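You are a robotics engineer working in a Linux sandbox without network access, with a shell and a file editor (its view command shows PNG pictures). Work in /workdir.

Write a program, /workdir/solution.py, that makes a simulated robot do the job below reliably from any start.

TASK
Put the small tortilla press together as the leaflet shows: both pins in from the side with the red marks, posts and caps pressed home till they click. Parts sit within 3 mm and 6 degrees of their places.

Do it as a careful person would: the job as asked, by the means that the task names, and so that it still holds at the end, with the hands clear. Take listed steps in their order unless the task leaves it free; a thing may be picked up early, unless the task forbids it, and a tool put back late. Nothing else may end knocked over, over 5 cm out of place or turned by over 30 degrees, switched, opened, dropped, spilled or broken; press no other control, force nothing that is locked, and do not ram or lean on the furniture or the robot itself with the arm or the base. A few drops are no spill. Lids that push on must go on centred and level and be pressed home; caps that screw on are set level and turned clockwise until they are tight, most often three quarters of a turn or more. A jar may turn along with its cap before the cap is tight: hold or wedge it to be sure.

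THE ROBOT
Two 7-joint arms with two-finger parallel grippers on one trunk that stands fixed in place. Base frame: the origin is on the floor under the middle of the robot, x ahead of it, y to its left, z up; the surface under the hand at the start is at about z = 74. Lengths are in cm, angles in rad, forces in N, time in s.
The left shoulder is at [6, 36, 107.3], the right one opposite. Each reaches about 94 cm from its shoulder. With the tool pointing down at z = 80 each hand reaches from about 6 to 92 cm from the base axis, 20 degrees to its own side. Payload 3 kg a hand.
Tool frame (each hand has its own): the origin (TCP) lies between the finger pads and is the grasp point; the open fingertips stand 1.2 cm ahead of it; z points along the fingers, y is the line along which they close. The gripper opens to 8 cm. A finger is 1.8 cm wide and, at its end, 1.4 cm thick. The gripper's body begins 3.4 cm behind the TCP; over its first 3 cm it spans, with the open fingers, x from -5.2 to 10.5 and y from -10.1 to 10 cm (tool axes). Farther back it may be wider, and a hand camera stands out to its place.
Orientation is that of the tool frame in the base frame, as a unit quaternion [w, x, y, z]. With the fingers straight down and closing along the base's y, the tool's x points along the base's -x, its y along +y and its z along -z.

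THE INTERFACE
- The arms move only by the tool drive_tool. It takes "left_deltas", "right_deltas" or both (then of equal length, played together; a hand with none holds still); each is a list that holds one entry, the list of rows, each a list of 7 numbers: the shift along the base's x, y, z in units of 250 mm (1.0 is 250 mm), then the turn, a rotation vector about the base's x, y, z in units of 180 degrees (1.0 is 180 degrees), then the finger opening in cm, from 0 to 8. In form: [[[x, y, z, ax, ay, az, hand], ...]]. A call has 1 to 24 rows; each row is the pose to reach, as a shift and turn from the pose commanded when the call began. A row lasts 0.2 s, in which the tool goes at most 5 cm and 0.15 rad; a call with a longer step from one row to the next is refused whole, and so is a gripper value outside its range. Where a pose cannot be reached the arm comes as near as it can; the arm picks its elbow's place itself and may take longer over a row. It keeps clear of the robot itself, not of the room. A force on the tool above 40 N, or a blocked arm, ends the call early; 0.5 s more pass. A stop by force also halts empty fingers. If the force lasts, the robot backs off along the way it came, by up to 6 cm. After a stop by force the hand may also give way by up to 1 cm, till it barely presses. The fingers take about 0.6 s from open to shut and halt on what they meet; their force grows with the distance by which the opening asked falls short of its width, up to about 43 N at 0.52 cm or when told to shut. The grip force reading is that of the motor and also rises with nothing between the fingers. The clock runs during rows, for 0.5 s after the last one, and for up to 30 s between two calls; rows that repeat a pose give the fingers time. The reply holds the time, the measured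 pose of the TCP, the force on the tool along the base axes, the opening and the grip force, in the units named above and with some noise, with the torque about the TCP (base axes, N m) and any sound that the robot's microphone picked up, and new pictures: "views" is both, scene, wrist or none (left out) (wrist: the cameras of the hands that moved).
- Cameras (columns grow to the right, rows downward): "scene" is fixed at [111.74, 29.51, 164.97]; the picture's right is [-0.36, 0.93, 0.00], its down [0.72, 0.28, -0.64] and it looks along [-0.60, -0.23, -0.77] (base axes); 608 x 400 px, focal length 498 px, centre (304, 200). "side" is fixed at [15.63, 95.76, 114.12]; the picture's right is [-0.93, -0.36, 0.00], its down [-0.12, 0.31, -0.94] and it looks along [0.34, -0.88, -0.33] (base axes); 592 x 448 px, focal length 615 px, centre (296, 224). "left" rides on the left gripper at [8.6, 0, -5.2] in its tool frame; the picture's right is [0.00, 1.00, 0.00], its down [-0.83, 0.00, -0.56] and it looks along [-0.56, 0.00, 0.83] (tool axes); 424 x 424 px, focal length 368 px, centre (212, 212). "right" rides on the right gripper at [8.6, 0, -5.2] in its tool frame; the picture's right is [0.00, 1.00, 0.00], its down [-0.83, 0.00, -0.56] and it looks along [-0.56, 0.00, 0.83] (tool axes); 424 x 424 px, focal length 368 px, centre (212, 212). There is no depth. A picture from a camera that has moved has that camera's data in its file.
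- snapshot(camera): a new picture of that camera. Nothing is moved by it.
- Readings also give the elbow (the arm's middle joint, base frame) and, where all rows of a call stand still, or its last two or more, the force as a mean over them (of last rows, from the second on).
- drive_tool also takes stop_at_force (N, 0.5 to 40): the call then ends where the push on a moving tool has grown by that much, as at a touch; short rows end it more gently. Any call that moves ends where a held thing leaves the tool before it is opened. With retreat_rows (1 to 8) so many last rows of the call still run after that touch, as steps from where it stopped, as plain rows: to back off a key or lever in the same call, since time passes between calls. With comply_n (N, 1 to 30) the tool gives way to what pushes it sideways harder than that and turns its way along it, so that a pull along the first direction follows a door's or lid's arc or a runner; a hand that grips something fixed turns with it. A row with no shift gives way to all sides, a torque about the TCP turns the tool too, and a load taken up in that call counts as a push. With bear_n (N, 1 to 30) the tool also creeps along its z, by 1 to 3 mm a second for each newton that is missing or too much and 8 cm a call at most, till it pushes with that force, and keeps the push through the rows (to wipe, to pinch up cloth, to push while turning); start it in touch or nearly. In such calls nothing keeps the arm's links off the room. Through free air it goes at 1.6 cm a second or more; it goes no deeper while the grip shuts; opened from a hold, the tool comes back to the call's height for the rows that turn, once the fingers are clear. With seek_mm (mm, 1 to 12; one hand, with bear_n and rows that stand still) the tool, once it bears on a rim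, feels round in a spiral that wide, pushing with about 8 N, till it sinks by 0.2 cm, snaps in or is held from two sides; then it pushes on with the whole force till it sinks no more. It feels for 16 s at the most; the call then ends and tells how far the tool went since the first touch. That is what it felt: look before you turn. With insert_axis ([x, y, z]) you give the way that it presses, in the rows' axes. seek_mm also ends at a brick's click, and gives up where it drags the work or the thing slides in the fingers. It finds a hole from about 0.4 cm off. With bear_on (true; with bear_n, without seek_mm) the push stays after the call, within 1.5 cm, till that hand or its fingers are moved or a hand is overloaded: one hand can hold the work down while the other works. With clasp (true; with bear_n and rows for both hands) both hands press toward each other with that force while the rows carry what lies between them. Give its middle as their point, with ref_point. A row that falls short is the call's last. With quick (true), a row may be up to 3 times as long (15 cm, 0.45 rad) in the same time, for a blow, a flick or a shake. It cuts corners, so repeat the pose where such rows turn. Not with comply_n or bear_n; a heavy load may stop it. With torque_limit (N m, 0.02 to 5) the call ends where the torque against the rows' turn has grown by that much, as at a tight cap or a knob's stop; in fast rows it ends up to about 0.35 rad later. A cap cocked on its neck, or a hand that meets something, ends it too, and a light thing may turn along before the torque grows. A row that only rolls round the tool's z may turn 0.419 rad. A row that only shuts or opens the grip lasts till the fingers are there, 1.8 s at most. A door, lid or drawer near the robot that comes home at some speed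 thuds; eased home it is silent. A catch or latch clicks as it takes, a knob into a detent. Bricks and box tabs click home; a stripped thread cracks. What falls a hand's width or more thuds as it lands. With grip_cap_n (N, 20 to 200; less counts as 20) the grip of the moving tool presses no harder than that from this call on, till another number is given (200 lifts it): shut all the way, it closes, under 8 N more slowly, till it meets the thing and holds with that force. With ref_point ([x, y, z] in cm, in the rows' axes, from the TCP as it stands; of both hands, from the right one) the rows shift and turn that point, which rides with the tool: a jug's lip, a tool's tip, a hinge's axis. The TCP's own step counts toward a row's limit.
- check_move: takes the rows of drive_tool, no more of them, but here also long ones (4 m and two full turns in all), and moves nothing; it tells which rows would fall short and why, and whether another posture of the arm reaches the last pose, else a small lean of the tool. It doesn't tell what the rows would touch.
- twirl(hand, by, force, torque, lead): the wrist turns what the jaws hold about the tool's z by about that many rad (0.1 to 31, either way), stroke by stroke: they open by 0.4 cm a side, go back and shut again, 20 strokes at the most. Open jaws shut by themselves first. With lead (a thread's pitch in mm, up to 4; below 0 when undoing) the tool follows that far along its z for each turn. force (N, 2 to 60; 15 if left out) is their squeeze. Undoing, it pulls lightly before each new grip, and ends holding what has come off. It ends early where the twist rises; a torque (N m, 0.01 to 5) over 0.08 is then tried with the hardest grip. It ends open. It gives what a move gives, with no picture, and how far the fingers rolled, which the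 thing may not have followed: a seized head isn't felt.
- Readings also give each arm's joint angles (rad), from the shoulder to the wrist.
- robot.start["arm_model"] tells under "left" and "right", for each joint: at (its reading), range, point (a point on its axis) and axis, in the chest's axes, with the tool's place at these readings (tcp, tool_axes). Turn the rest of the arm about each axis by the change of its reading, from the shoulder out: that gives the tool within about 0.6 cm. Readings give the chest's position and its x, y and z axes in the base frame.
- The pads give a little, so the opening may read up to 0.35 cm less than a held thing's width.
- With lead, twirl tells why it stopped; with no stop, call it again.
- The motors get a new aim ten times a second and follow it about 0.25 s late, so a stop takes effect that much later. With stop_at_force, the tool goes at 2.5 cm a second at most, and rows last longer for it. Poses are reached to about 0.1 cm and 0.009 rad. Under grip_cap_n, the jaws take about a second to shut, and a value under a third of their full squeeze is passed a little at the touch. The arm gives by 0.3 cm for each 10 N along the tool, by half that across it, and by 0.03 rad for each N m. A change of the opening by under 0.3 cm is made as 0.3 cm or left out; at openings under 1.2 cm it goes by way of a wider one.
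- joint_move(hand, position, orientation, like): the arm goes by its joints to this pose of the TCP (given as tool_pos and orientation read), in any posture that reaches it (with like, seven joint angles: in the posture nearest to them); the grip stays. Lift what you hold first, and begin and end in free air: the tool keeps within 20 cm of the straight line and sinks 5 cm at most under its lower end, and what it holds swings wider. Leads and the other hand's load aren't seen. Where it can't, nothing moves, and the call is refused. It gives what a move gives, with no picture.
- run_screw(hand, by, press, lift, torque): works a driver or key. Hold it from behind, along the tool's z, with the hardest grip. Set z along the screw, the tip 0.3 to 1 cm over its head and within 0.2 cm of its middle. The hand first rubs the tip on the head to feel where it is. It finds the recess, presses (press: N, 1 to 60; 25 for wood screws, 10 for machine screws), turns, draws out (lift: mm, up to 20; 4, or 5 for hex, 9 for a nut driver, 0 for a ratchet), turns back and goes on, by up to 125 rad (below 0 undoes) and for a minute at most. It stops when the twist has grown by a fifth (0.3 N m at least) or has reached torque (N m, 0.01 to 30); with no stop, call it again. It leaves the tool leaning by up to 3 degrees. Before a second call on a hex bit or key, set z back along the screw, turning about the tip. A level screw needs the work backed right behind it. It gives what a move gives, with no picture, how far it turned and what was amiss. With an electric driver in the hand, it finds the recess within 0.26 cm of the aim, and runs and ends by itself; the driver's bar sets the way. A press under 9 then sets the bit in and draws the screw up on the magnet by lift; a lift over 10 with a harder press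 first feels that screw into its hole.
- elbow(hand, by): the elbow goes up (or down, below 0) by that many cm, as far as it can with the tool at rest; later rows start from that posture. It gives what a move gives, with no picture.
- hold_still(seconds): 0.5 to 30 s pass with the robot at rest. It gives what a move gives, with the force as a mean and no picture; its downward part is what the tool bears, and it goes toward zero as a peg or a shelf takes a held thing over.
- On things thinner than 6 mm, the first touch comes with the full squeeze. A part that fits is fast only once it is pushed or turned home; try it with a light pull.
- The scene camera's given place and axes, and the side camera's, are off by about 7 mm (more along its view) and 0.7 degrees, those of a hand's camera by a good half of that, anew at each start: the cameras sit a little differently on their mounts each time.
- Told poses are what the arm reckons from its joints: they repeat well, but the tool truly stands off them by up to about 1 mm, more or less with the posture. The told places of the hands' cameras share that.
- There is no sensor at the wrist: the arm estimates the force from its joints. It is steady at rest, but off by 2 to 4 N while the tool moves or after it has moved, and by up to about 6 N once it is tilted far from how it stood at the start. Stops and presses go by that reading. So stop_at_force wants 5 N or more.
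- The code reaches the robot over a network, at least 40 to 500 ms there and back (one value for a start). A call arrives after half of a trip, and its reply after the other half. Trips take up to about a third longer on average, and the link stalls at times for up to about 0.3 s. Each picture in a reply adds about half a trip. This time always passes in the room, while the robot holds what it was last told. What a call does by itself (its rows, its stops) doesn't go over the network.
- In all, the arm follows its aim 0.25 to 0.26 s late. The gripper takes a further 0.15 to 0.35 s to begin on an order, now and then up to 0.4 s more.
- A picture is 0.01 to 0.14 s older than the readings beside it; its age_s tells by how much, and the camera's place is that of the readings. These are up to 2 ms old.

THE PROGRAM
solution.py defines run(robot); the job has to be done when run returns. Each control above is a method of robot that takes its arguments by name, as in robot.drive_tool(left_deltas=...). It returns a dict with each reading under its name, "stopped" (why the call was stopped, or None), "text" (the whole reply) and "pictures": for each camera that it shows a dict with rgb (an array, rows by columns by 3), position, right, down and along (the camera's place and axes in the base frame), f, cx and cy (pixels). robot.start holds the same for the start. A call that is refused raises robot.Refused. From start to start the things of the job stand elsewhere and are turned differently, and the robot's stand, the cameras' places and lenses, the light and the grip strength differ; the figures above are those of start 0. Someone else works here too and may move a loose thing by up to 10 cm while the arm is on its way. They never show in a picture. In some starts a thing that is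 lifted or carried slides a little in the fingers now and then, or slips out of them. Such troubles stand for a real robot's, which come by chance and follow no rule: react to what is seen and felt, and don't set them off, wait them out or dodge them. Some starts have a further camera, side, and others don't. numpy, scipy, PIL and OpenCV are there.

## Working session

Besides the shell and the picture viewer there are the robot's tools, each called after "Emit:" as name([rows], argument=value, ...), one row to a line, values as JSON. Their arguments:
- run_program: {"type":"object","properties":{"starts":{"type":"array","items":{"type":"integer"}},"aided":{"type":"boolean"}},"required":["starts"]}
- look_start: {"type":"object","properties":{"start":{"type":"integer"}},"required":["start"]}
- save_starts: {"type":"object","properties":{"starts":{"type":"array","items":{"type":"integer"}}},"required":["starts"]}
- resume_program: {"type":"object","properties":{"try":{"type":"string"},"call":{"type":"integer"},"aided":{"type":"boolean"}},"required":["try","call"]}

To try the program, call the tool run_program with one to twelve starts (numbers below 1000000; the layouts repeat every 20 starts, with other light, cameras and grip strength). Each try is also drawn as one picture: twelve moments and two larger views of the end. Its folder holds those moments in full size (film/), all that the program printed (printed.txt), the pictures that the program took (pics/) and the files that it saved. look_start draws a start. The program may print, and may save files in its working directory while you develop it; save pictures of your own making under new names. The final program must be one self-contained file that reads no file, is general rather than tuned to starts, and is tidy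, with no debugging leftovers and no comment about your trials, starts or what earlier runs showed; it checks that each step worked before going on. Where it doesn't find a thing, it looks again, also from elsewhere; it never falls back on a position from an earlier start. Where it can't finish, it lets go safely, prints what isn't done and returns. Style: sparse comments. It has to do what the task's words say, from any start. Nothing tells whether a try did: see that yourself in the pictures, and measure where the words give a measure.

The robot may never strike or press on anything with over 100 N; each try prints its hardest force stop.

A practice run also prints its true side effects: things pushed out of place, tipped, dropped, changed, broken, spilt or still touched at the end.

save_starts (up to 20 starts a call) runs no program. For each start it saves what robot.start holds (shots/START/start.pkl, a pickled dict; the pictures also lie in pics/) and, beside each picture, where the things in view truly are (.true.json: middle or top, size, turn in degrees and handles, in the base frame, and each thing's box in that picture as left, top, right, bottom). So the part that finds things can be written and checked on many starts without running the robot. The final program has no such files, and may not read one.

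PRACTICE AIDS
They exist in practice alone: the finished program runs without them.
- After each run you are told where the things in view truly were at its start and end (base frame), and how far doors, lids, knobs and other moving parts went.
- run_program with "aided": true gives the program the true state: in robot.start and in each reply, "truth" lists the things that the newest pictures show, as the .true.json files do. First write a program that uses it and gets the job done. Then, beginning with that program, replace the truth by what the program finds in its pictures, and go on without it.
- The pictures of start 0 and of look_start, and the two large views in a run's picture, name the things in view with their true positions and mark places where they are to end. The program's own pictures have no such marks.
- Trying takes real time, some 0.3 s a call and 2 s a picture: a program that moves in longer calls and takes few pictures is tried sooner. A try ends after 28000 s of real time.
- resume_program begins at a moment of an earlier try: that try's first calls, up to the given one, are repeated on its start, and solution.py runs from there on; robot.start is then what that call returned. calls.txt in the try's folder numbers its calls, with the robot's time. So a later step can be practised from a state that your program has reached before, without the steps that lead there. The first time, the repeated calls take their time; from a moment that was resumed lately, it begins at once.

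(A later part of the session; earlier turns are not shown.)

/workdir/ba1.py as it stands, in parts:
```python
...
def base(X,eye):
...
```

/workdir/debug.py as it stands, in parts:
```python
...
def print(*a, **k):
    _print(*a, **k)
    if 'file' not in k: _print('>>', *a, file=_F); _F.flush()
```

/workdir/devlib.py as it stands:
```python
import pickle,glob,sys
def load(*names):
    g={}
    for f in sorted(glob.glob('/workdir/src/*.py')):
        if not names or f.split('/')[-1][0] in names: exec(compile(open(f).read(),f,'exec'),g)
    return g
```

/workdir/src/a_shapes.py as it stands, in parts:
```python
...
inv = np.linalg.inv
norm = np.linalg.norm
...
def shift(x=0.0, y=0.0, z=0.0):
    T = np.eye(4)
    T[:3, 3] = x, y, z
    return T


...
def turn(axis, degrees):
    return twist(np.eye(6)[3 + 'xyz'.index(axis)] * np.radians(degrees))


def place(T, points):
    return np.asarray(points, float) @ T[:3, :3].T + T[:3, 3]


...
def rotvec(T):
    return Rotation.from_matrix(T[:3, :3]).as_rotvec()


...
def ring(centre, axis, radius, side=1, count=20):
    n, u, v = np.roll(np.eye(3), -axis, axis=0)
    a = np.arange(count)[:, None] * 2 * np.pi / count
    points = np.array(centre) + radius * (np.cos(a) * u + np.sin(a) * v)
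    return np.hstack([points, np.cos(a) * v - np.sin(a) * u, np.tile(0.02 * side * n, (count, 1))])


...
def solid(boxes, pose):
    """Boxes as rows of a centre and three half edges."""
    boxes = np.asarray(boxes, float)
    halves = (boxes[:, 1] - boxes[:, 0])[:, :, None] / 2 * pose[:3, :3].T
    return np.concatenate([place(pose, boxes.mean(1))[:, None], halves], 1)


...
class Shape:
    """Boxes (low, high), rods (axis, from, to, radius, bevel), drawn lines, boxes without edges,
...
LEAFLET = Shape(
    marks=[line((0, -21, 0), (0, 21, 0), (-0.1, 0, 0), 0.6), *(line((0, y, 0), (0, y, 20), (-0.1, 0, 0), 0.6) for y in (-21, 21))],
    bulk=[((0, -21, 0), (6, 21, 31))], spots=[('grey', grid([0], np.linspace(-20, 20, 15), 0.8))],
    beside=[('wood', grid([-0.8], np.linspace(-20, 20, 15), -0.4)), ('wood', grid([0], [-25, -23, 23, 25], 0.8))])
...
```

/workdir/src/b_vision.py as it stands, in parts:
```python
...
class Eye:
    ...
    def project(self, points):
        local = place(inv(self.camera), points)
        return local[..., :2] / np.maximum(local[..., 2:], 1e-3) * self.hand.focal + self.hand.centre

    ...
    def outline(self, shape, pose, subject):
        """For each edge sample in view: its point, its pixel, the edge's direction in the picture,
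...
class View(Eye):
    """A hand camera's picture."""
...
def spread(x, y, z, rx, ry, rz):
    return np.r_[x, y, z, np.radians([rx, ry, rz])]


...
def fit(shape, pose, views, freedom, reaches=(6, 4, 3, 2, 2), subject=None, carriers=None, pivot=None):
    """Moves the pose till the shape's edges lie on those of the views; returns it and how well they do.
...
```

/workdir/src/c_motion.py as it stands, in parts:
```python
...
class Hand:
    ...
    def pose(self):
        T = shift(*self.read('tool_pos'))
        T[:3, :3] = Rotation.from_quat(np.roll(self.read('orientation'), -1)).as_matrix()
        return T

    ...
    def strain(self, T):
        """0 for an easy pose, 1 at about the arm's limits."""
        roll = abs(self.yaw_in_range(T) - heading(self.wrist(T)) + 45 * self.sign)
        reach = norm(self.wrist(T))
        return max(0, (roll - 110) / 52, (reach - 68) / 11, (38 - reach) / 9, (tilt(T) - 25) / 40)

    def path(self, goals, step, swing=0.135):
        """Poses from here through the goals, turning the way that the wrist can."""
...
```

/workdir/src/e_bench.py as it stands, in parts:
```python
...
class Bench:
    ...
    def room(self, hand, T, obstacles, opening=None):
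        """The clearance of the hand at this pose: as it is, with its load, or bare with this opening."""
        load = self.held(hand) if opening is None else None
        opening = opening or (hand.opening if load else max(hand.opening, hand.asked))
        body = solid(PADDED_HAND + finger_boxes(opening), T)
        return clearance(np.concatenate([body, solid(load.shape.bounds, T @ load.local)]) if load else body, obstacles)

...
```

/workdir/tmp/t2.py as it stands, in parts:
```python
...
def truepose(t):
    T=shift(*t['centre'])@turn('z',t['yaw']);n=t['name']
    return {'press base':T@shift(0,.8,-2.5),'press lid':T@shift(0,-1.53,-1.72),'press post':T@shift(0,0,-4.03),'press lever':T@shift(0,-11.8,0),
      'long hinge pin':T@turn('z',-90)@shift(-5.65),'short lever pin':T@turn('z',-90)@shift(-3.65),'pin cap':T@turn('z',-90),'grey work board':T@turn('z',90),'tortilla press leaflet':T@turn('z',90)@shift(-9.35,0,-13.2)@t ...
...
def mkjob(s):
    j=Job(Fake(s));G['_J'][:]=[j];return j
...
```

```bash
cd /workdir; cat > lg.sh <<'EOF'
#!/bin/bash
# lg.sh RUN START [from_s [to_s]]
f=runs/$(printf %03d $1)_start$2/log.txt
awk -v a=${3:-0} -v b=${4:-99999} '{ if ($1 ~ /^[0-9]+s$/) t=$1+0; if (t>=a && t<=b) print }' $f | sed -E 's/  +/ /g; s/\[ /[/g; s/ \]/]/g' | cut -c1-200
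EOF
chmod +x lg.sh; ./lg.sh 18 1 130 400; echo; ./lg.sh 18 12 130 440
```

```text
133s see base @[47.03 14.66 77.98] -89 0.82 0.82 0.00 ERR [0.03 -0.04 0.08] tilt 0
133s held first post @[37.98 16.6 84.05] 91 0.80 1 [-0.01 -0.00 -0.05 | -0.1 0.1 0.3] ERR [0.08 -0. 0.08] tilt 0
137s probe first post 0.00 0.00 0 1.22 -0.70 0.90 1.10 
139s post down first post -0.01 0.01 0.12 
146s press True 19.20 3 
150s grip second post right 0.44 0.00 1.80 
158s study second post 2 30 0.02 0.02 0.03 
158s refit second post @[36.5 28.37 80.25] -88 0.81 0.84 ERR [-0. -0.03 0.08] tilt 0
158s grip second post right 0.44 0.00 1.80 
162s refit second post @[36.51 28.38 80.25] -88 0.80 0.83 ERR [0.01 -0.02 0.08] tilt 0
 ! 169s right [36.49 28.33 84.87] ['stopped in row 5 (right hand): the held thing left the tool; the commanded pose is now the measured one']
>> Trying again: the second post slipped out of the right hand.
184s study second post 2 55 0.04 0.05 0.06 
184s find second post @[36.51 28.34 80.3] 91 0.92 0.92 0.48 0.48 ERR [0.01 0.04 0.13] tilt 0
184s grip second post left 0.53 0.01 1.80 
194s study second post 2 47 0.02 0.02 0.02 
194s refit second post @[36.49 28.34 80.26] 92 0.82 0.77 ERR [-0.01 0.04 0.09] tilt 0
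194s grip second post right 0.52 0.01 1.80 
194s grip second post right 0.50 0.01 1.80 
213s study second post 2 38 0.02 0.02 0.03 
213s refit second post @[36.53 28.33 80.24] 92 0.73 0.76 ERR [0.04 0.03 0.07] tilt 0
213s grip second post right 0.67 0.02 1.80 
217s refit second post @[36.53 28.33 80.25] 92 0.76 0.82 ERR [0.03 0.03 0.08] tilt 0
240s study second post 2 3 0.08 0.05 0.04 
249s see base @[47.05 14.67 77.96] -89 0.82 0.82 0.01 ERR [0.05 -0.03 0.06] tilt 0
249s held second post @[38.14 12.35 83.97] 91 0.76 1 [-0.01 -0.06 0.01 | 0.0 0.3 -0.1] ERR [0.04 -0.06 -0.] tilt 0
254s probe second post 0.00 0.00 0 1.17 0.20 0.20 0.40 
256s post down second post 0.02 0.07 0.08 
262s press True 21.30 3 
266s grip lid left 0.00 0.01 1.80 
279s study lid 2 69 0.01 0.02 0.02 
279s refit lid @[51.12 51.83 77.21] -3 0.75 0.71 ERR [0.02 0.06 0.03] tilt 0
279s grip lid left 0.00 0.06 1.80 
283s refit lid @[51.12 51.83 77.2] -3 0.72 0.70 ERR [0.02 0.06 0.02] tilt 0
304s study lid 2 1 0.03 0.05 0.04 
309s see base @[47.05 14.67 77.95] -89 0.58 0.59 0.03 ERR [0.05 -0.03 0.05] tilt 0
309s held lid @[49.2 14.7 82.99] -89 0.72 1 [-0.02 0.03 -0.07 | -0.1 -0.1 0.1] ERR [0.03 0. 0.01] tilt 0
314s probe lid 0 0 0 1.26 -2.90 -1.40 -0.90 
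316s laid lid 0.04 0.02 -0.02 
331s study lid 2 64 0.02 0.03 0.03 
331s see base @[47.06 14.72 77.95] -89 0.69 0.69 0.01 ERR [0.06 0.02 0.05] tilt 0
331s refit lid @[49.26 14.78 80.05] -88 0.62 0.75 ERR [-0.01 0.08 0.07] tilt 0
331s checked lid -0.04 0.01 -0.00 0.27 
331s grip long pin right 0.27 0.25 1.80 
351s study long pin 2 81 0.02 0.02 0.02 
351s refit long pin @[50.49 -12.07 76.07] 91 0.45 0.37 ERR [0.08 -0.07 -0.1] tilt 90
351s grip long pin right 0.90 2.46 1.80 
356s refit long pin @[50.48 -11.99 76.22] 91 0.47 0.41 ERR [0.07 0.01 0.02] tilt 90
376s study long pin 2 1 0.03 0.05 0.05 
380s see base @[47.07 14.7 77.93] -89 0.68 0.69 0.03 ERR [0.07 -0. 0.03] tilt 0
380s held long pin @[57.15 1.5 79.12] 92 0.56 27 [0.13 -0.03 -0.15 | 0.0 0.7 0.1] ERR [0.03 -0.1 0.12] tilt 90
387s probe long pin 0 0.00 0.00 1.24 -0.40 -1.30 0.40 
399s pin in long pin -0.05 0.01 -0.03 

131s probe first post 0.00 0.00 0 1.14 1.90 0.00 -0.80 
133s post down first post 0.02 -0.01 0.14 
141s press True 20.30 4 
145s grip second post right 0.36 0.01 1.80 
153s study second post 2 32 0.02 0.02 0.03 
153s refit second post @[32.49 27.03 80.28] -90 0.86 0.86 ERR [-0.01 -0.07 0.11] tilt 0
153s grip second post right 0.35 0.01 1.80 
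158s refit second post @[32.49 27.03 80.27] -90 0.83 0.79 ERR [-0.01 -0.07 0.1] tilt 0
 ! 166s right [32.49 27.02 85.32] ['stopped in row 1 (right hand): the held thing left the tool; the commanded pose is now the measured one']
>> Trying again: the second post slipped out of the right hand.
182s study second post 2 44 0.04 0.04 0.05 
182s find second post @[32.42 27.24 80.29] -91 0.83 0.83 0.39 0.36 ERR [0.02 0.04 0.12] tilt 0
182s grip second post right 0.61 0.01 1.80 
201s study second post 2 32 0.02 0.02 0.03 
201s refit second post @[32.46 27.23 80.25] -91 0.80 0.81 ERR [0.07 0.03 0.08] tilt 0
201s grip second post right 0.42 0.02 1.80 
206s refit second post @[32.44 27.23 80.25] -90 0.75 0.79 ERR [0.04 0.03 0.08] tilt 0
229s study second post 2 0 0.09 0.05 0.04 
237s see base @[42.64 13. 77.98] -90 0.77 0.78 0.01 ERR [0.04 -0. 0.08] tilt 0
237s held second post @[33.58 10.94 84.03] -90 0.73 1 [0.03 0.02 -0.06 | -0.0 -0.2 0.2] ERR [-0.02 0.04 0.06] tilt 0
242s probe second post 0.00 0.00 0 1.19 1.30 -1.60 0.80 
244s post down second post -0.07 -0.05 0.13 
250s press True 19.70 3 
254s grip lid left 0.00 0.00 1.80 
268s study lid 2 72 0.02 0.02 0.02 
268s refit lid @[54.22 50.47 77.22] -112 0.72 0.70 ERR [0.05 -0.05 0.04] tilt 0
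268s grip lid left 0.00 0.04 1.80 
274s refit lid @[54.21 50.47 77.21] -112 0.67 0.67 ERR [0.03 -0.04 0.03] tilt 0
298s study lid 2 2 0.03 0.05 0.04 
301s see base @[42.65 13.05 77.98] -90 0.63 0.63 0.03 ERR [0.05 0.05 0.08] tilt 0
301s held lid @[44.84 13.04 83.07] -90 0.70 1 [-0.02 0.04 -0.10 | 0.3 0.2 -0.3] ERR [-0.03 -0.06 0.09] tilt 0
306s probe lid 0 0 0 1.25 -0.20 -0.80 -2.70 
308s laid lid -0.05 0.03 0.03 
320s study lid 2 60 0.02 0.03 0.03 
320s see base @[42.66 13.05 77.97] -90 0.64 0.64 0.01 ERR [0.06 0.05 0.07] tilt 0
320s refit lid @[44.87 13.1 80.04] -91 0.63 0.69 ERR [-0. -0. 0.06] tilt 0
320s checked lid -0.03 0.01 -0.04 0.45 
320s grip long pin right 0.27 0.37 1.80 
338s study long pin 2 64 0.01 0.02 0.02 
338s refit long pin @[45.28 -13.72 76.2] 90 0.69 0.69 ERR [-0.02 -0.02 -0.] tilt 90
338s grip long pin right 0.27 0.04 1.80 
342s refit long pin @[45.29 -13.72 76.2] 90 0.66 0.62 ERR [-0.01 -0.02 -0.] tilt 90
 ! 351s right [51.01 -8.45 84.3] ['stopped in row 7 (right hand): the held thing left the tool; the commanded pose is now the measured one']
>> Trying again: the long pin slipped out of the right hand.
360s study long pin 2 60 0.03 0.04 0.04 
360s find long pin @[49.64 -5.67 76.06] 89 0.44 0.35 0.34 0.33 ERR [-0.05 0.03 0.15] tilt 93
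360s grip long pin right 0.36 1.16 1.80 
372s study long pin 2 67 0.01 0.02 0.02 
372s refit long pin @[49.69 -5.68 75.86] 91 0.76 0.72 ERR [-0.02 0.02 -0.07] tilt 93
372s grip long pin right 0.60 2.81 1.80 
376s refit long pin @[49.69 -5.67 75.86] 91 0.68 0.52 ERR [-0.02 0.02 -0.07] tilt 93
394s study long pin 2 1 0.04 0.07 0.06 
399s see base @[42.67 13.05 77.96] -90 0.65 0.67 0.02 ERR [0.07 0.05 0.06] tilt 0
399s held long pin @[52.41 -0.19 79.1] 89 0.57 27 [-0.07 -0.05 -0.15 | 0.0 0.3 0.5] ERR [0.02 0.1 0.1] tilt 90
405s probe long pin 0 0.00 0.00 1.32 0.10 -2.50 -2.00 
417s pin in long pin 0.03 0.05 -0.01 
430s home long pin True -0.03 0 
431s grip long pin's cap left 1.15 0.12 0.80 
```

```bash
cd /workdir && ./lg.sh 18 1 400 470; echo; ./lg.sh 18 12 430 520;echo;  ./lg.sh 18 2 150 900 | grep -v " grip \|study"
```

```text
412s home long pin True 0.02 0 
413s grip long pin's cap left 1.11 0.10 0.80 
425s study long pin's cap 2 61 0.02 0.02 0.03 
425s refit long pin's cap @[49.41 33.74 76.42] 96 0.52 0.52 ERR [0.01 0.04 0.02] tilt 90
425s bore long pin's cap (1,-0.02) (-1,None) (1,-0.00) (-1,None) 
425s grip long pin's cap left 0.85 0.07 0.80 
429s refit long pin's cap @[49.42 33.74 76.41] -84 0.59 0.59 ERR [0.02 0.04 0.01] tilt 90
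437s cap touch long pin's cap True 0.95 0.18 
454s study long pin's cap 2 6 0.04 0.06 0.05 
458s see base @[47.07 14.66 77.92] -89 0.60 0.60 0.01 ERR [0.07 -0.04 0.02] tilt 0
458s held long pin's cap @[56.78 23.32 80.13] -86 0.55 27 [0.19 0.00 -0.09 | -0.0 -5.7 0.0] ERR [0.08 0.02 0.03] tilt 90
>> Trying again: the long pin's cap cannot be brought to its place as it is held.
>> Trying again: the long pin's cap cannot be brought to its place as it is held.
>> Trying again: the long pin's cap cannot be brought to its place as it is held.
>> Trying again: the long pin's cap cannot be brought to its place as it is held.
>> Trying again: the long pin's cap cannot be brought to its place as it is held.
>> Trying again: the long pin's cap cannot be brought to its place as it is held.
>> Stopped: the long pin's cap could not be put in its place.
>> Not done: long pin's cap, lever, short pin, short pin's cap.

430s home long pin True -0.03 0 
431s grip long pin's cap left 1.15 0.12 0.80 
444s study long pin's cap 2 57 0.02 0.03 0.03 
444s refit long pin's cap @[45.6 31.99 76.39] 84 0.53 0.48 ERR [-0. -0.01 -0.01] tilt 90
444s bore long pin's cap (1,None) (-1,None) (1,-0.00) (-1,None) 
444s grip long pin's cap left 0.85 0.44 0.80 
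447s refit long pin's cap @[45.6 31.99 76.39] -96 0.39 0.07 ERR [7. -0.01 -0.01] tilt 90
455s study long pin's cap 2 53 0.05 0.05 0.07 
455s find long pin's cap @[45.79 24.33 76.12] -83 0.76 0.71 0.53 0.45 ERR [-0.01 0.03 0.02] tilt 90
455s grip long pin's cap left 0.85 0.05 0.80 
465s study long pin's cap 2 60 0.02 0.03 0.03 
465s refit long pin's cap @[45.76 24.33 76.07] -86 0.51 0.51 ERR [-0.04 0.03 -0.03] tilt 90
465s bore long pin's cap (1,1.23) (-1,None) (1,None) (-1,0.00) 
465s grip long pin's cap left 0.85 0.30 0.80 
468s refit long pin's cap @[45.78 24.31 76.09] -85 0.54 0.62 ERR [-0.02 0.01 -0.01] tilt 90
477s cap touch long pin's cap True -0.02 0.85 
493s study long pin's cap 2 9 0.04 0.06 0.05 
497s see base @[42.66 13.01 77.95] -90 0.60 0.61 0.02 ERR [0.06 0.01 0.05] tilt 0
497s held long pin's cap @[52.6 21.02 80.14] -89 0.60 27 [-0.23 0.00 -0.11 | -0.0 -2.7 -0.0] ERR [-0. -0.08 0.04] tilt 89
>> Trying again: the long pin's cap cannot be brought to its place as it is held.
>> Trying again: the long pin's cap cannot be brought to its place as it is held.
>> Trying again: the long pin's cap cannot be brought to its place as it is held.
>> Trying again: the long pin's cap cannot be brought to its place as it is held.
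>> Trying again: the long pin's cap cannot be brought to its place as it is held.
>> Trying again: the long pin's cap cannot be brought to its place as it is held.
>> Stopped: the long pin's cap could not be put in its place.
>> Not done: long pin's cap, lever, short pin, short pin's cap.

162s refit second post @[45. -7.69 80.27] -90 0.86 0.94 ERR [-0. 0.01 0.1] tilt 0
167s refit second post @[45.02 -7.68 80.26] -90 0.82 0.76 ERR [0.02 0.02 0.09] tilt 0
194s see base @[58.96 6.33 77.89] 99 0.72 0.72 0.00 ERR [-0.04 0.03 -0.01] tilt 0
194s held second post @[68.07 5.7 83.83] -80 0.76 1 [-0.01 -0.09 0.04 | 0.1 -0.1 -0.3] ERR [-0.03 -0. -0.04] tilt 0
199s probe second post 0.00 0.00 0 1.15 0.40 0.70 1.40 
201s post down second post -0.01 0.03 0.13 
210s press True 21.50 4 
224s refit base @[59.07 6.3 77.91] 99 0.70 0.70 ERR [-0.03 0. 0.01] tilt 0
232s refit base @[59.06 6.31 77.92] 99 0.71 0.91 ERR [-0.04 0.01 0.02] tilt 0
264s refit base @[51.16 7.82 77.94] -91 0.75 0.84 ERR [-0.04 0.02 0.04] tilt 0
274s refit lid @[60.95 45.04 77.2] -138 0.76 0.80 ERR [-0.03 0.02 0.02] tilt 0
278s refit lid @[60.94 45.05 77.2] -138 0.73 0.71 ERR [-0.03 0.03 0.02] tilt 0
305s see base @[51.14 7.77 77.93] -91 0.50 0.52 0.08 ERR [-0.06 -0.03 0.03] tilt 0
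305s held lid @[53.35 7.77 82.38] -91 0.71 1 [-0.02 -0.02 0.57 | 0.3 0.3 -0.1] ERR [-0.02 -0.03 -0.] tilt 0
309s probe lid 0 0 0 1.24 2.20 0.50 -4.20 
312s laid lid 0.00 0.07 -0.07 
325s see base @[51.17 7.82 77.93] -91 0.65 0.67 0.01 ERR [-0.03 0.02 0.03] tilt 0
325s refit lid @[53.39 7.8 80.04] -91 0.64 0.67 ERR [-0.09 -0. 0.06] tilt 0
325s checked lid 0.02 0.01 -0.03 0.46 
343s refit long pin @[57.99 -20.43 76.17] 89 0.58 0.71 ERR [-0.01 -0.03 -0.02] tilt 90
347s refit long pin @[58. -20.43 76.18] 89 0.49 0.34 ERR [0. -0.03 -0.02] tilt 90
374s see base @[51.19 7.83 77.91] -91 0.68 0.70 0.04 ERR [-0.01 0.03 0.01] tilt 0
374s held long pin @[60.74 -5.64 79.06] 90 0.60 27 [0.01 -0.07 -0.02 | 0.0 0.1 -0.5] ERR [0.03 -0.04 -0.04] tilt 90
381s probe long pin 0 0.00 0.00 1.33 -1.20 -0.80 -0.30 
393s pin in long pin -0.04 0.01 0.02 
407s home long pin True 0.00 0 
422s refit long pin's cap @[58.11 25.28 76.41] -94 0.57 0.59 ERR [0.01 -0.02 0.01] tilt 90
422s bore long pin's cap (1,1.72) (-1,None) (1,None) (-1,-0.03) 
425s refit long pin's cap @[58.1 25.28 76.4] -94 0.57 0.58 ERR [0. -0.02 0.] tilt 90
434s cap touch long pin's cap True 0.99 0.19 
456s see base @[51.16 7.81 77.91] -91 0.58 0.60 0.01 ERR [-0.04 0.01 0.01] tilt 0
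456s held long pin's cap @[61.12 15.97 80.02] -91 0.56 27 [-0.12 -0.09 -0.03 | 0.0 -1.2 -0.1] ERR [-0.08 -0.03 0.02] tilt 91
464s home long pin True -0.06 0 
469s cap on long pin's cap 0.00 0.00 -0.01 
476s cap on long pin's cap 0.00 0.18 0.94 
494s press True 25.07 4 
511s refit lever @[66.99 -20.17 76.89] 180 0.55 0.24 ERR [-0.01 0.03 -0.01] tilt 0
515s refit lever @[66.99 -20.17 76.89] 180 0.63 0.69 ERR [-0.01 0.03 -0.01] tilt 0
543s see base @[51.17 7.84 77.92] -91 0.62 0.64 0.05 ERR [-0.03 -0.06 0.02] tilt 0
543s held lever @[53.9 7.76 86.] -91 0.70 1 [-0.06 0.03 0.07 | 0.0 -0.4 0.3] ERR [-0.1 -0.04 -0.1] tilt 0
548s probe lever 0 0 0 1.23 -0.40 -0.70 -2.70 
552s laid lever -0.07 0.02 0.03 
563s see base @[51.18 7.84 77.9] -91 0.65 0.66 0.03 ERR [-0.02 -0.06 0.] tilt 0
563s refit lever @[54.07 7.88 82.61] -90 0.74 0.91 ERR [-0.03 -0.02 0.01] tilt 0
563s checked lever -0.04 0.09 0.01 1.64 
583s refit short pin @[50.96 -22.1 76.18] 89 0.56 0.63 ERR [-0.03 -0. -0.01] tilt 90
588s refit short pin @[50.95 -22.1 76.18] 89 0.50 0.40 ERR [-0.05 0. -0.01] tilt 90
615s see base @[51.18 7.85 77.9] -90 0.70 0.71 0.01 ERR [-0.02 -0.05 -0.] tilt 0
615s held short pin @[42.19 -1.44 82.77] 89 0.60 1 [0.11 -0.07 -0.12 | 0.0 0.5 0.4] ERR [0.1 -0.14 0.06] tilt 91
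619s probe short pin 0 0.00 0.00 0.38 0.60 -0.90 -1.30 
624s probe short pin 0 0.00 0.18 1.27 0.50 0.00 -1.30 
634s pin in short pin 0.00 0.03 -0.05 
642s home short pin True -0.08 0 
657s refit short pin's cap @[51.09 25.29 76.39] 94 0.53 0.51 ERR [-0.01 -0.01 -0.01] tilt 90
657s bore short pin's cap (1,-0.02) (-1,None) (1,0.01) (-1,None) 
661s refit short pin's cap @[51.1 25.29 76.39] -86 0.61 0.60 ERR [0. -0.01 -0.01] tilt 90
670s cap touch short pin's cap True 0.99 0.17 
696s see base @[51.11 7.85 77.9] -91 0.58 0.59 0.04 ERR [-0.09 -0.05 0.] tilt 0
696s held short pin's cap @[42.17 14.36 83.67] -91 0.56 27 [0.11 -0.07 -0.04 | 0.0 -3.6 0.1] ERR [-0.03 0.06 -0.03] tilt 90
705s home short pin True -0.03 30 
710s cap on short pin's cap 0.00 0.00 0.34 
717s cap on short pin's cap 0.00 0.18 0.89 
730s press True 17.78 2 
>> The press is together.
```

```bash
cd /workdir && cat > tmp/lk.py <<'EOF'
import sys; sys.path.insert(0,'/workdir/tmp')
from t2 import *
def looks(run,s):
    out=[]
    with open(f'/workdir/runs/{run:03d}_start{s}/looks.pkl','rb') as f:
        while True:
            try: out.append(pickle.load(f))
            except EOFError: return out
def restore(j,L):
    "state at the time of a look; returns its view"
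    j.log.append(L['reply']);j.level=L['level']
    for h,m in zip(j.hands,L['mounts']): h.mount=m
    by={t.name:t for t in j.things+[j.board]};by.update(left=j.left,right=j.right)
    for n,lost,local,c in L['state']: by[n].lost,by[n].local,by[n].carrier=lost,local,by.get(c)
    return View(getattr(j,L['side']),L['reply'],j.things)
def upto(run,s,t,n):
    "job at the last look before time t, with the last n views"
    Ls=[L for L in looks(run,s) if L['reply']['time']<=t][-n:];j=mkjob(s%20)
    return j,[restore(j,L) for L in Ls],Ls
def overlay(V,items,fn='/workdir/tmp/a.png',k=2,crop=None):
    ims=[]
    for v in V:
        im=cv2.resize(v.rgb[...,::-1].astype(np.uint8),None,fx=k,fy=k,interpolation=cv2.INTER_CUBIC)
        for th,T in items:
            p,uv,_,_=v.outline(th.figure,T,th)
            for u in uv: cv2.circle(im,tuple(int(x) for x in (u+.5)*k),1 if k>2 else 0,(0,255,0),-1)
        if crop is not None:
            c=np.clip((v.project(np.array([crop[0]]))[0]*k).astype(int),crop[1],424*k-crop[1]);im=im[c[1]-crop[1]:c[1]+crop[1],c[0]-crop[1]:c[0]+crop[1]]
        ims.append(im[::-1,::-1])
    cv2.imwrite(fn,np.hstack(ims))
EOF
cat > tmp/t5.py <<'EOF'
from lk import *
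for s,t in((1,458),(12,497)):
  j,V,Ls=upto(18,s,t,3);cap=j.caps[0];h=j.left
  print('leaflet foot - hinge',place(inv(j.base.pose),j.leaflet.pose[:3,3])[1]-9, cap.local[:3,3])
  for roll in(0,-15,-25,-30,-34,-38,-45,-55):
    T=j.base.pose@cap.seat@turn('x',roll)@shift(-.15)@inv(cap.local)
    print(roll,round(h.strain(T),2),{t.name:round(j.room(h,T,solid(t.shape.bounds,t.pose),1.65),2) for t in(j.base,j.lid,j.leaflet,j.pins[0])},'hover leaflet',round(j.room(h,j.base.pose@shift(-2.3,0,1)@inv(j.base.pose)@T,solid(LEAFLET.bounds,j.leaflet.pose),1.65),2))
overlay(V,[(cap,cap.pose),(j.base,j.base.pose)],k=5,crop=(cap.centre,300))
EOF
cd tmp; python3 t5.py
```

```text
leaflet foot - hinge 11.079262934167417 [-0.28  0.    1.02]
0 0 {'base': np.float64(0.49), 'lid': np.float64(-0.14), 'leaflet': np.float64(4.55), 'long pin': np.float64(0.48)} hover leaflet 5.05
-15 0 {'base': np.float64(0.58), 'lid': np.float64(-0.11), 'leaflet': np.float64(2.58), 'long pin': np.float64(0.4)} hover leaflet 3.07
-25 0.0 {'base': np.float64(0.58), 'lid': np.float64(-0.01), 'leaflet': np.float64(1.61), 'long pin': np.float64(0.37)} hover leaflet 2.11
-30 0.13 {'base': np.float64(0.58), 'lid': np.float64(0.06), 'leaflet': np.float64(1.11), 'long pin': np.float64(0.35)} hover leaflet 1.6
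-34 0.23 {'base': np.float64(0.58), 'lid': np.float64(0.16), 'leaflet': np.float64(0.34), 'long pin': np.float64(0.35)} hover leaflet 0.84
-38 0.33 {'base': np.float64(0.58), 'lid': np.float64(0.32), 'leaflet': np.float64(-0.36), 'long pin': np.float64(0.34)} hover leaflet 0.13
-45 0.5 {'base': np.float64(0.58), 'lid': np.float64(0.58), 'leaflet': np.float64(-2.49), 'long pin': np.float64(0.34)} hover leaflet -1.99
-55 0.75 {'base': np.float64(0.58), 'lid': np.float64(0.93), 'leaflet': np.float64(-7.24), 'long pin': np.float64(0.34)} hover leaflet -6.74
leaflet foot - hinge 10.589430212665 [-0.31  0.    1.05]
0 0 {'base': np.float64(0.51), 'lid': np.float64(-0.19), 'leaflet': np.float64(4.01), 'long pin': np.float64(0.48)} hover leaflet 4.46
-15 0 {'base': np.float64(0.6), 'lid': np.float64(-0.15), 'leaflet': np.float64(2.03), 'long pin': np.float64(0.4)} hover leaflet 2.48
-25 0.0 {'base': np.float64(0.61), 'lid': np.float64(-0.04), 'leaflet': np.float64(1.06), 'long pin': np.float64(0.37)} hover leaflet 1.51
-30 0.13 {'base': np.float64(0.61), 'lid': np.float64(0.08), 'leaflet': np.float64(0.55), 'long pin': np.float64(0.35)} hover leaflet 0.99
-34 0.23 {'base': np.float64(0.61), 'lid': np.float64(0.23), 'leaflet': np.float64(-0.22), 'long pin': np.float64(0.35)} hover leaflet 0.23
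-38 0.33 {'base': np.float64(0.61), 'lid': np.float64(0.37), 'leaflet': np.float64(-0.93), 'long pin': np.float64(0.34)} hover leaflet -0.48
-45 0.5 {'base': np.float64(0.61), 'lid': np.float64(0.63), 'leaflet': np.float64(-3.09), 'long pin': np.float64(0.34)} hover leaflet -2.64
-55 0.75 {'base': np.float64(0.61), 'lid': np.float64(0.96), 'leaflet': np.float64(-7.85), 'long pin': np.float64(0.34)} hover leaflet -7.4
```

View /workdir/tmp/a.png

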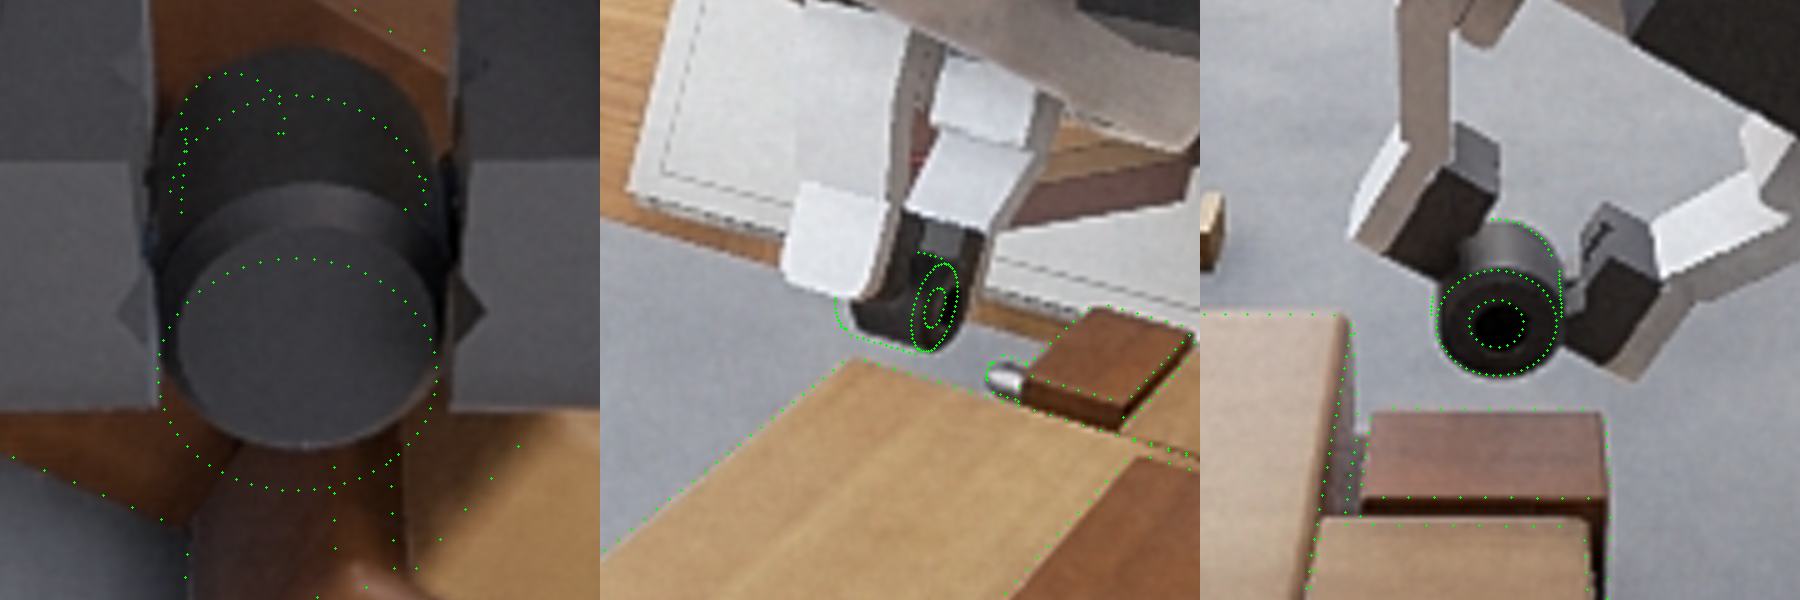

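```bash
cd /workdir && cat > tmp/t6.py <<'EOF'
from lk import *
rows=[]
for s,t in((1,430),(2,426)):
  j,V,Ls=upto(18,s,t,3);cap=j.caps[0]
  tr=min([x for x in Ls[-1]['reply']['truth'] if x['name']=='pin cap'],key=lambda x:norm(cap.centre-x['centre']))
  T=truepose(tr)
  overlay(V,[(cap,T)],k=8,crop=(cap.centre,280));rows.append(cv2.imread('a.png'))
im=np.vstack(rows);cv2.imwrite('a.png',(255*(im/255.)**.7).astype(np.uint8))
EOF
cd tmp; python3 t6.py
```

```text
(no output)
```

View /workdir/tmp/a.png

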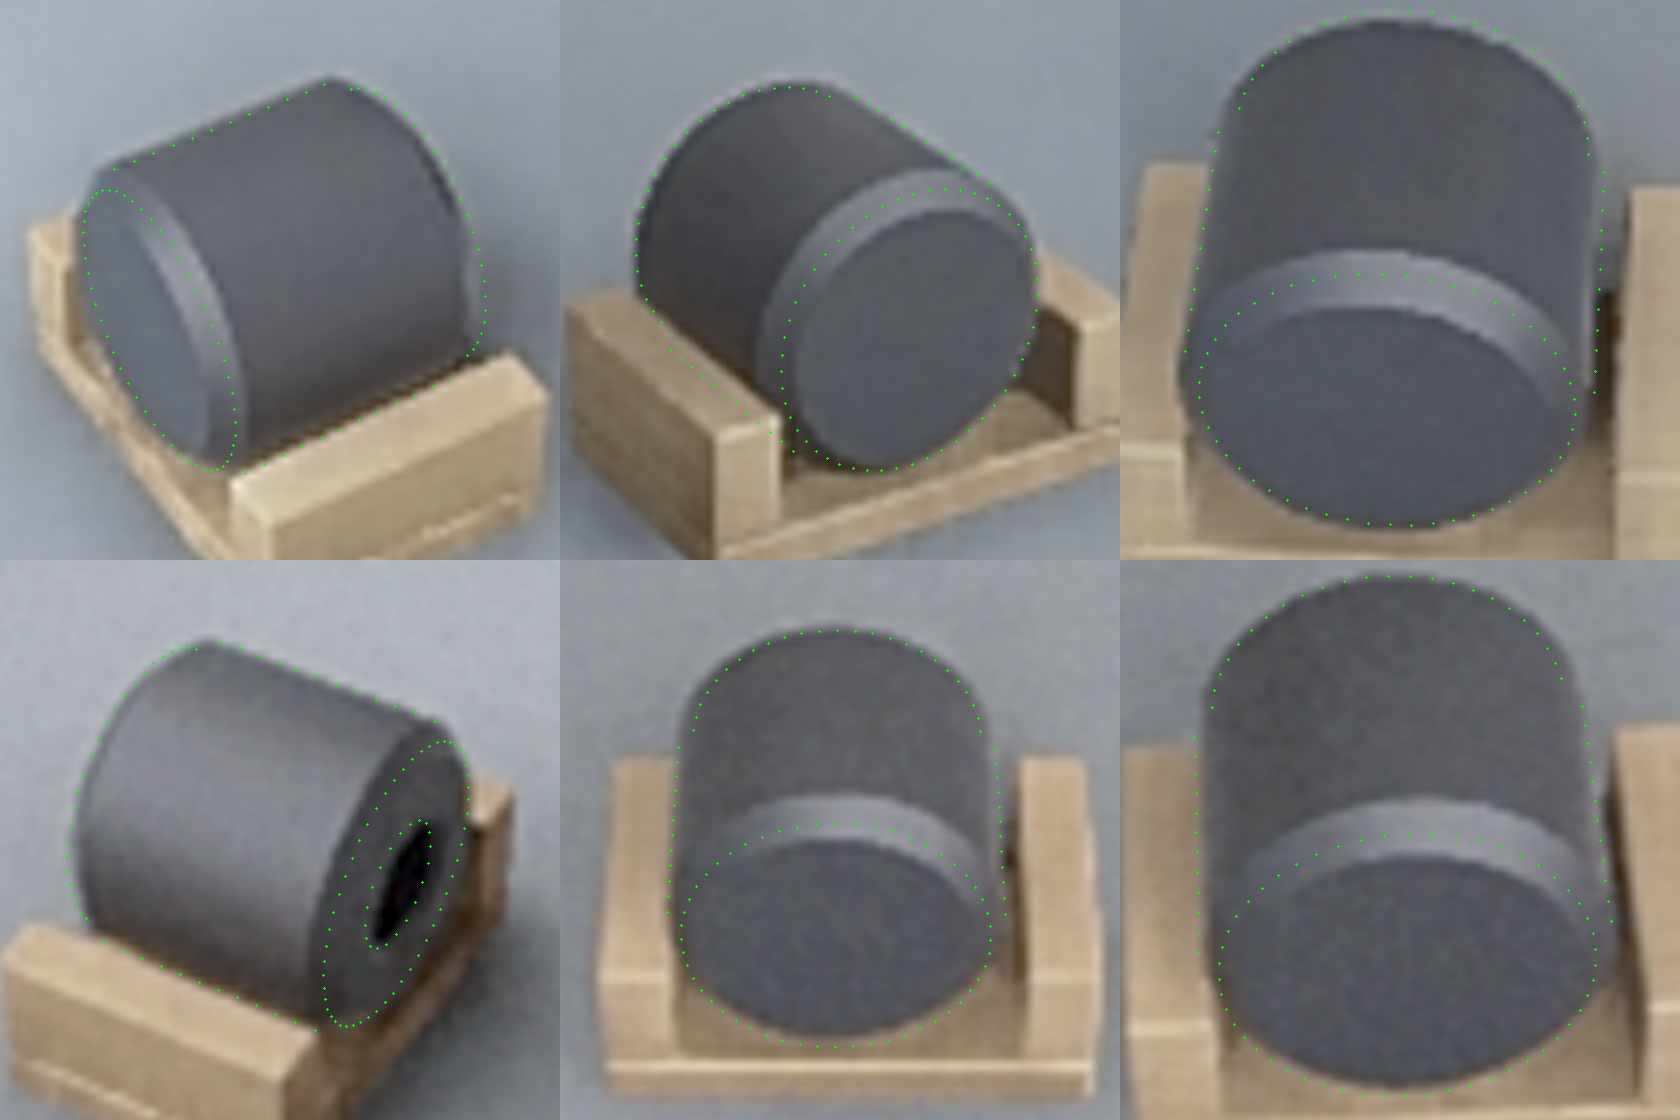

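```bash
cd /workdir && cat > tmp/t7.py <<'EOF'
from lk import *
def sets(cases,get):
    out=[]
    for s,t,n in cases:
        j,V,Ls=upto(18,s,t,n);th=get(j)
        tr=min([x for x in Ls[-1]['reply']['truth'] if x['name']==NAME[th.shape]],key=lambda x:norm(th.centre-x['centre']))
        out.append((th,V,truepose(tr)))
    return out
def descend(make,p,S,steps=(.06,.03,.015)):
    def val(p,show=False):
        sh=make(*p);tot=0
        for th,V,T in S:
            q,sc=fit(sh,T,V,spread(.1,.1,.1,.01,1,3),(3,2,2),th);tot+=sc
            if show: print(round(sc,2),(inv(T)@q)[:3,3],np.degrees(rotvec(inv(T)@q)))
        return tot/len(S)
    best=val(p,True)
    for st in steps:
        imp=True
        while imp:
            imp=False
            for k in range(len(p)):
                for d in(st,-st):
                    q=list(p);q[k]+=d;v=val(q)
                    if v>best+1e-3: best,p,imp=v,q,True;break
    print(np.array(p),best);val(p,True);return p
if sys.argv[1]=='cap':
    S=sets([(1,430,3),(2,426,3),(12,445,2)],lambda j:j.caps[0])+sets([(2,662,3)],lambda j:j.caps[1])
    mk=lambda a,b,R,c,r,rb:Shape(rods=[(0,-b,a,R,0),(0,-c,-c+.21,r,0)][:1],marks=[ring((a,0,0),0,rb),ring((-c,0,0),0,r,-1,40)],step=.12)
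    descend(mk,[.8,.68,.88,.85,.72,.36],S)
else:
    S=sets([(1,357,3),(2,348,3),(12,343,3)],lambda j:j.pins[0])
    mk=lambda a,b,R,be,r,tip,bt:Shape(rods=[(0,-b,a,R,be),(0,a,tip,r,bt)],step=.15)
    descend(mk,[.8,.8,.89,.08,.345,12.1,.17],S)
    th,V,T=S[2];overlay(V,[(th,T)],k=6,crop=(T[:3,3],200));a=cv2.imread('a.png');overlay(V,[(th,T)],k=6,crop=(place(T,th.key),200));cv2.imwrite('a.png',np.vstack([a,cv2.imread('a.png')]))
EOF
cd tmp; python3 t7.py cap > o1.txt & python3 t7.py pin > o2.txt; wait; cat o1.txt o2.txt
```

```text
0.62 [-0.07  0.02  0.02] [-0.11  0.   -0.2 ]
0.6 [-0.   -0.    0.01] [-0.04  0.    0.72]
0.58 [-0.07 -0.01  0.  ] [ 0.01  0.   -0.77]
0.61 [-0.02  0.01 -0.  ] [-0.06  0.    0.98]
[0.74 0.67 0.9  0.82 0.75 0.3 ] 0.6929955332624911
0.7 [-0.08  0.02  0.  ] [-0.01  0.   -0.73]
0.69 [-0.02 -0.01  0.01] [ 0.   -0.    0.44]
0.67 [-0.02 -0.   -0.02] [-0.  -0.  -0.1]
0.71 [-0.03  0.01 -0.02] [-0.    0.    0.32]
0.46 [ 0.01 -0.05  0.01] [ 0.04 -0.    0.16]
0.47 [-0.04  0.02 -0.01] [-0.08 -0.   -0.43]
0.66 [-0.02  0.04 -0.  ] [ 0.03  0.   -0.26]
[ 0.8   0.83  0.89  0.14  0.33 12.1   0.23] 0.5553976964549702
0.51 [-0.   -0.06 -0.01] [ 0.18 -0.    0.19]
0.5 [-0.02  0.02 -0.01] [-0.05 -0.   -0.32]
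0.66 [-0.    0.03  0.  ] [-0.01 -0.   -0.2 ]
```

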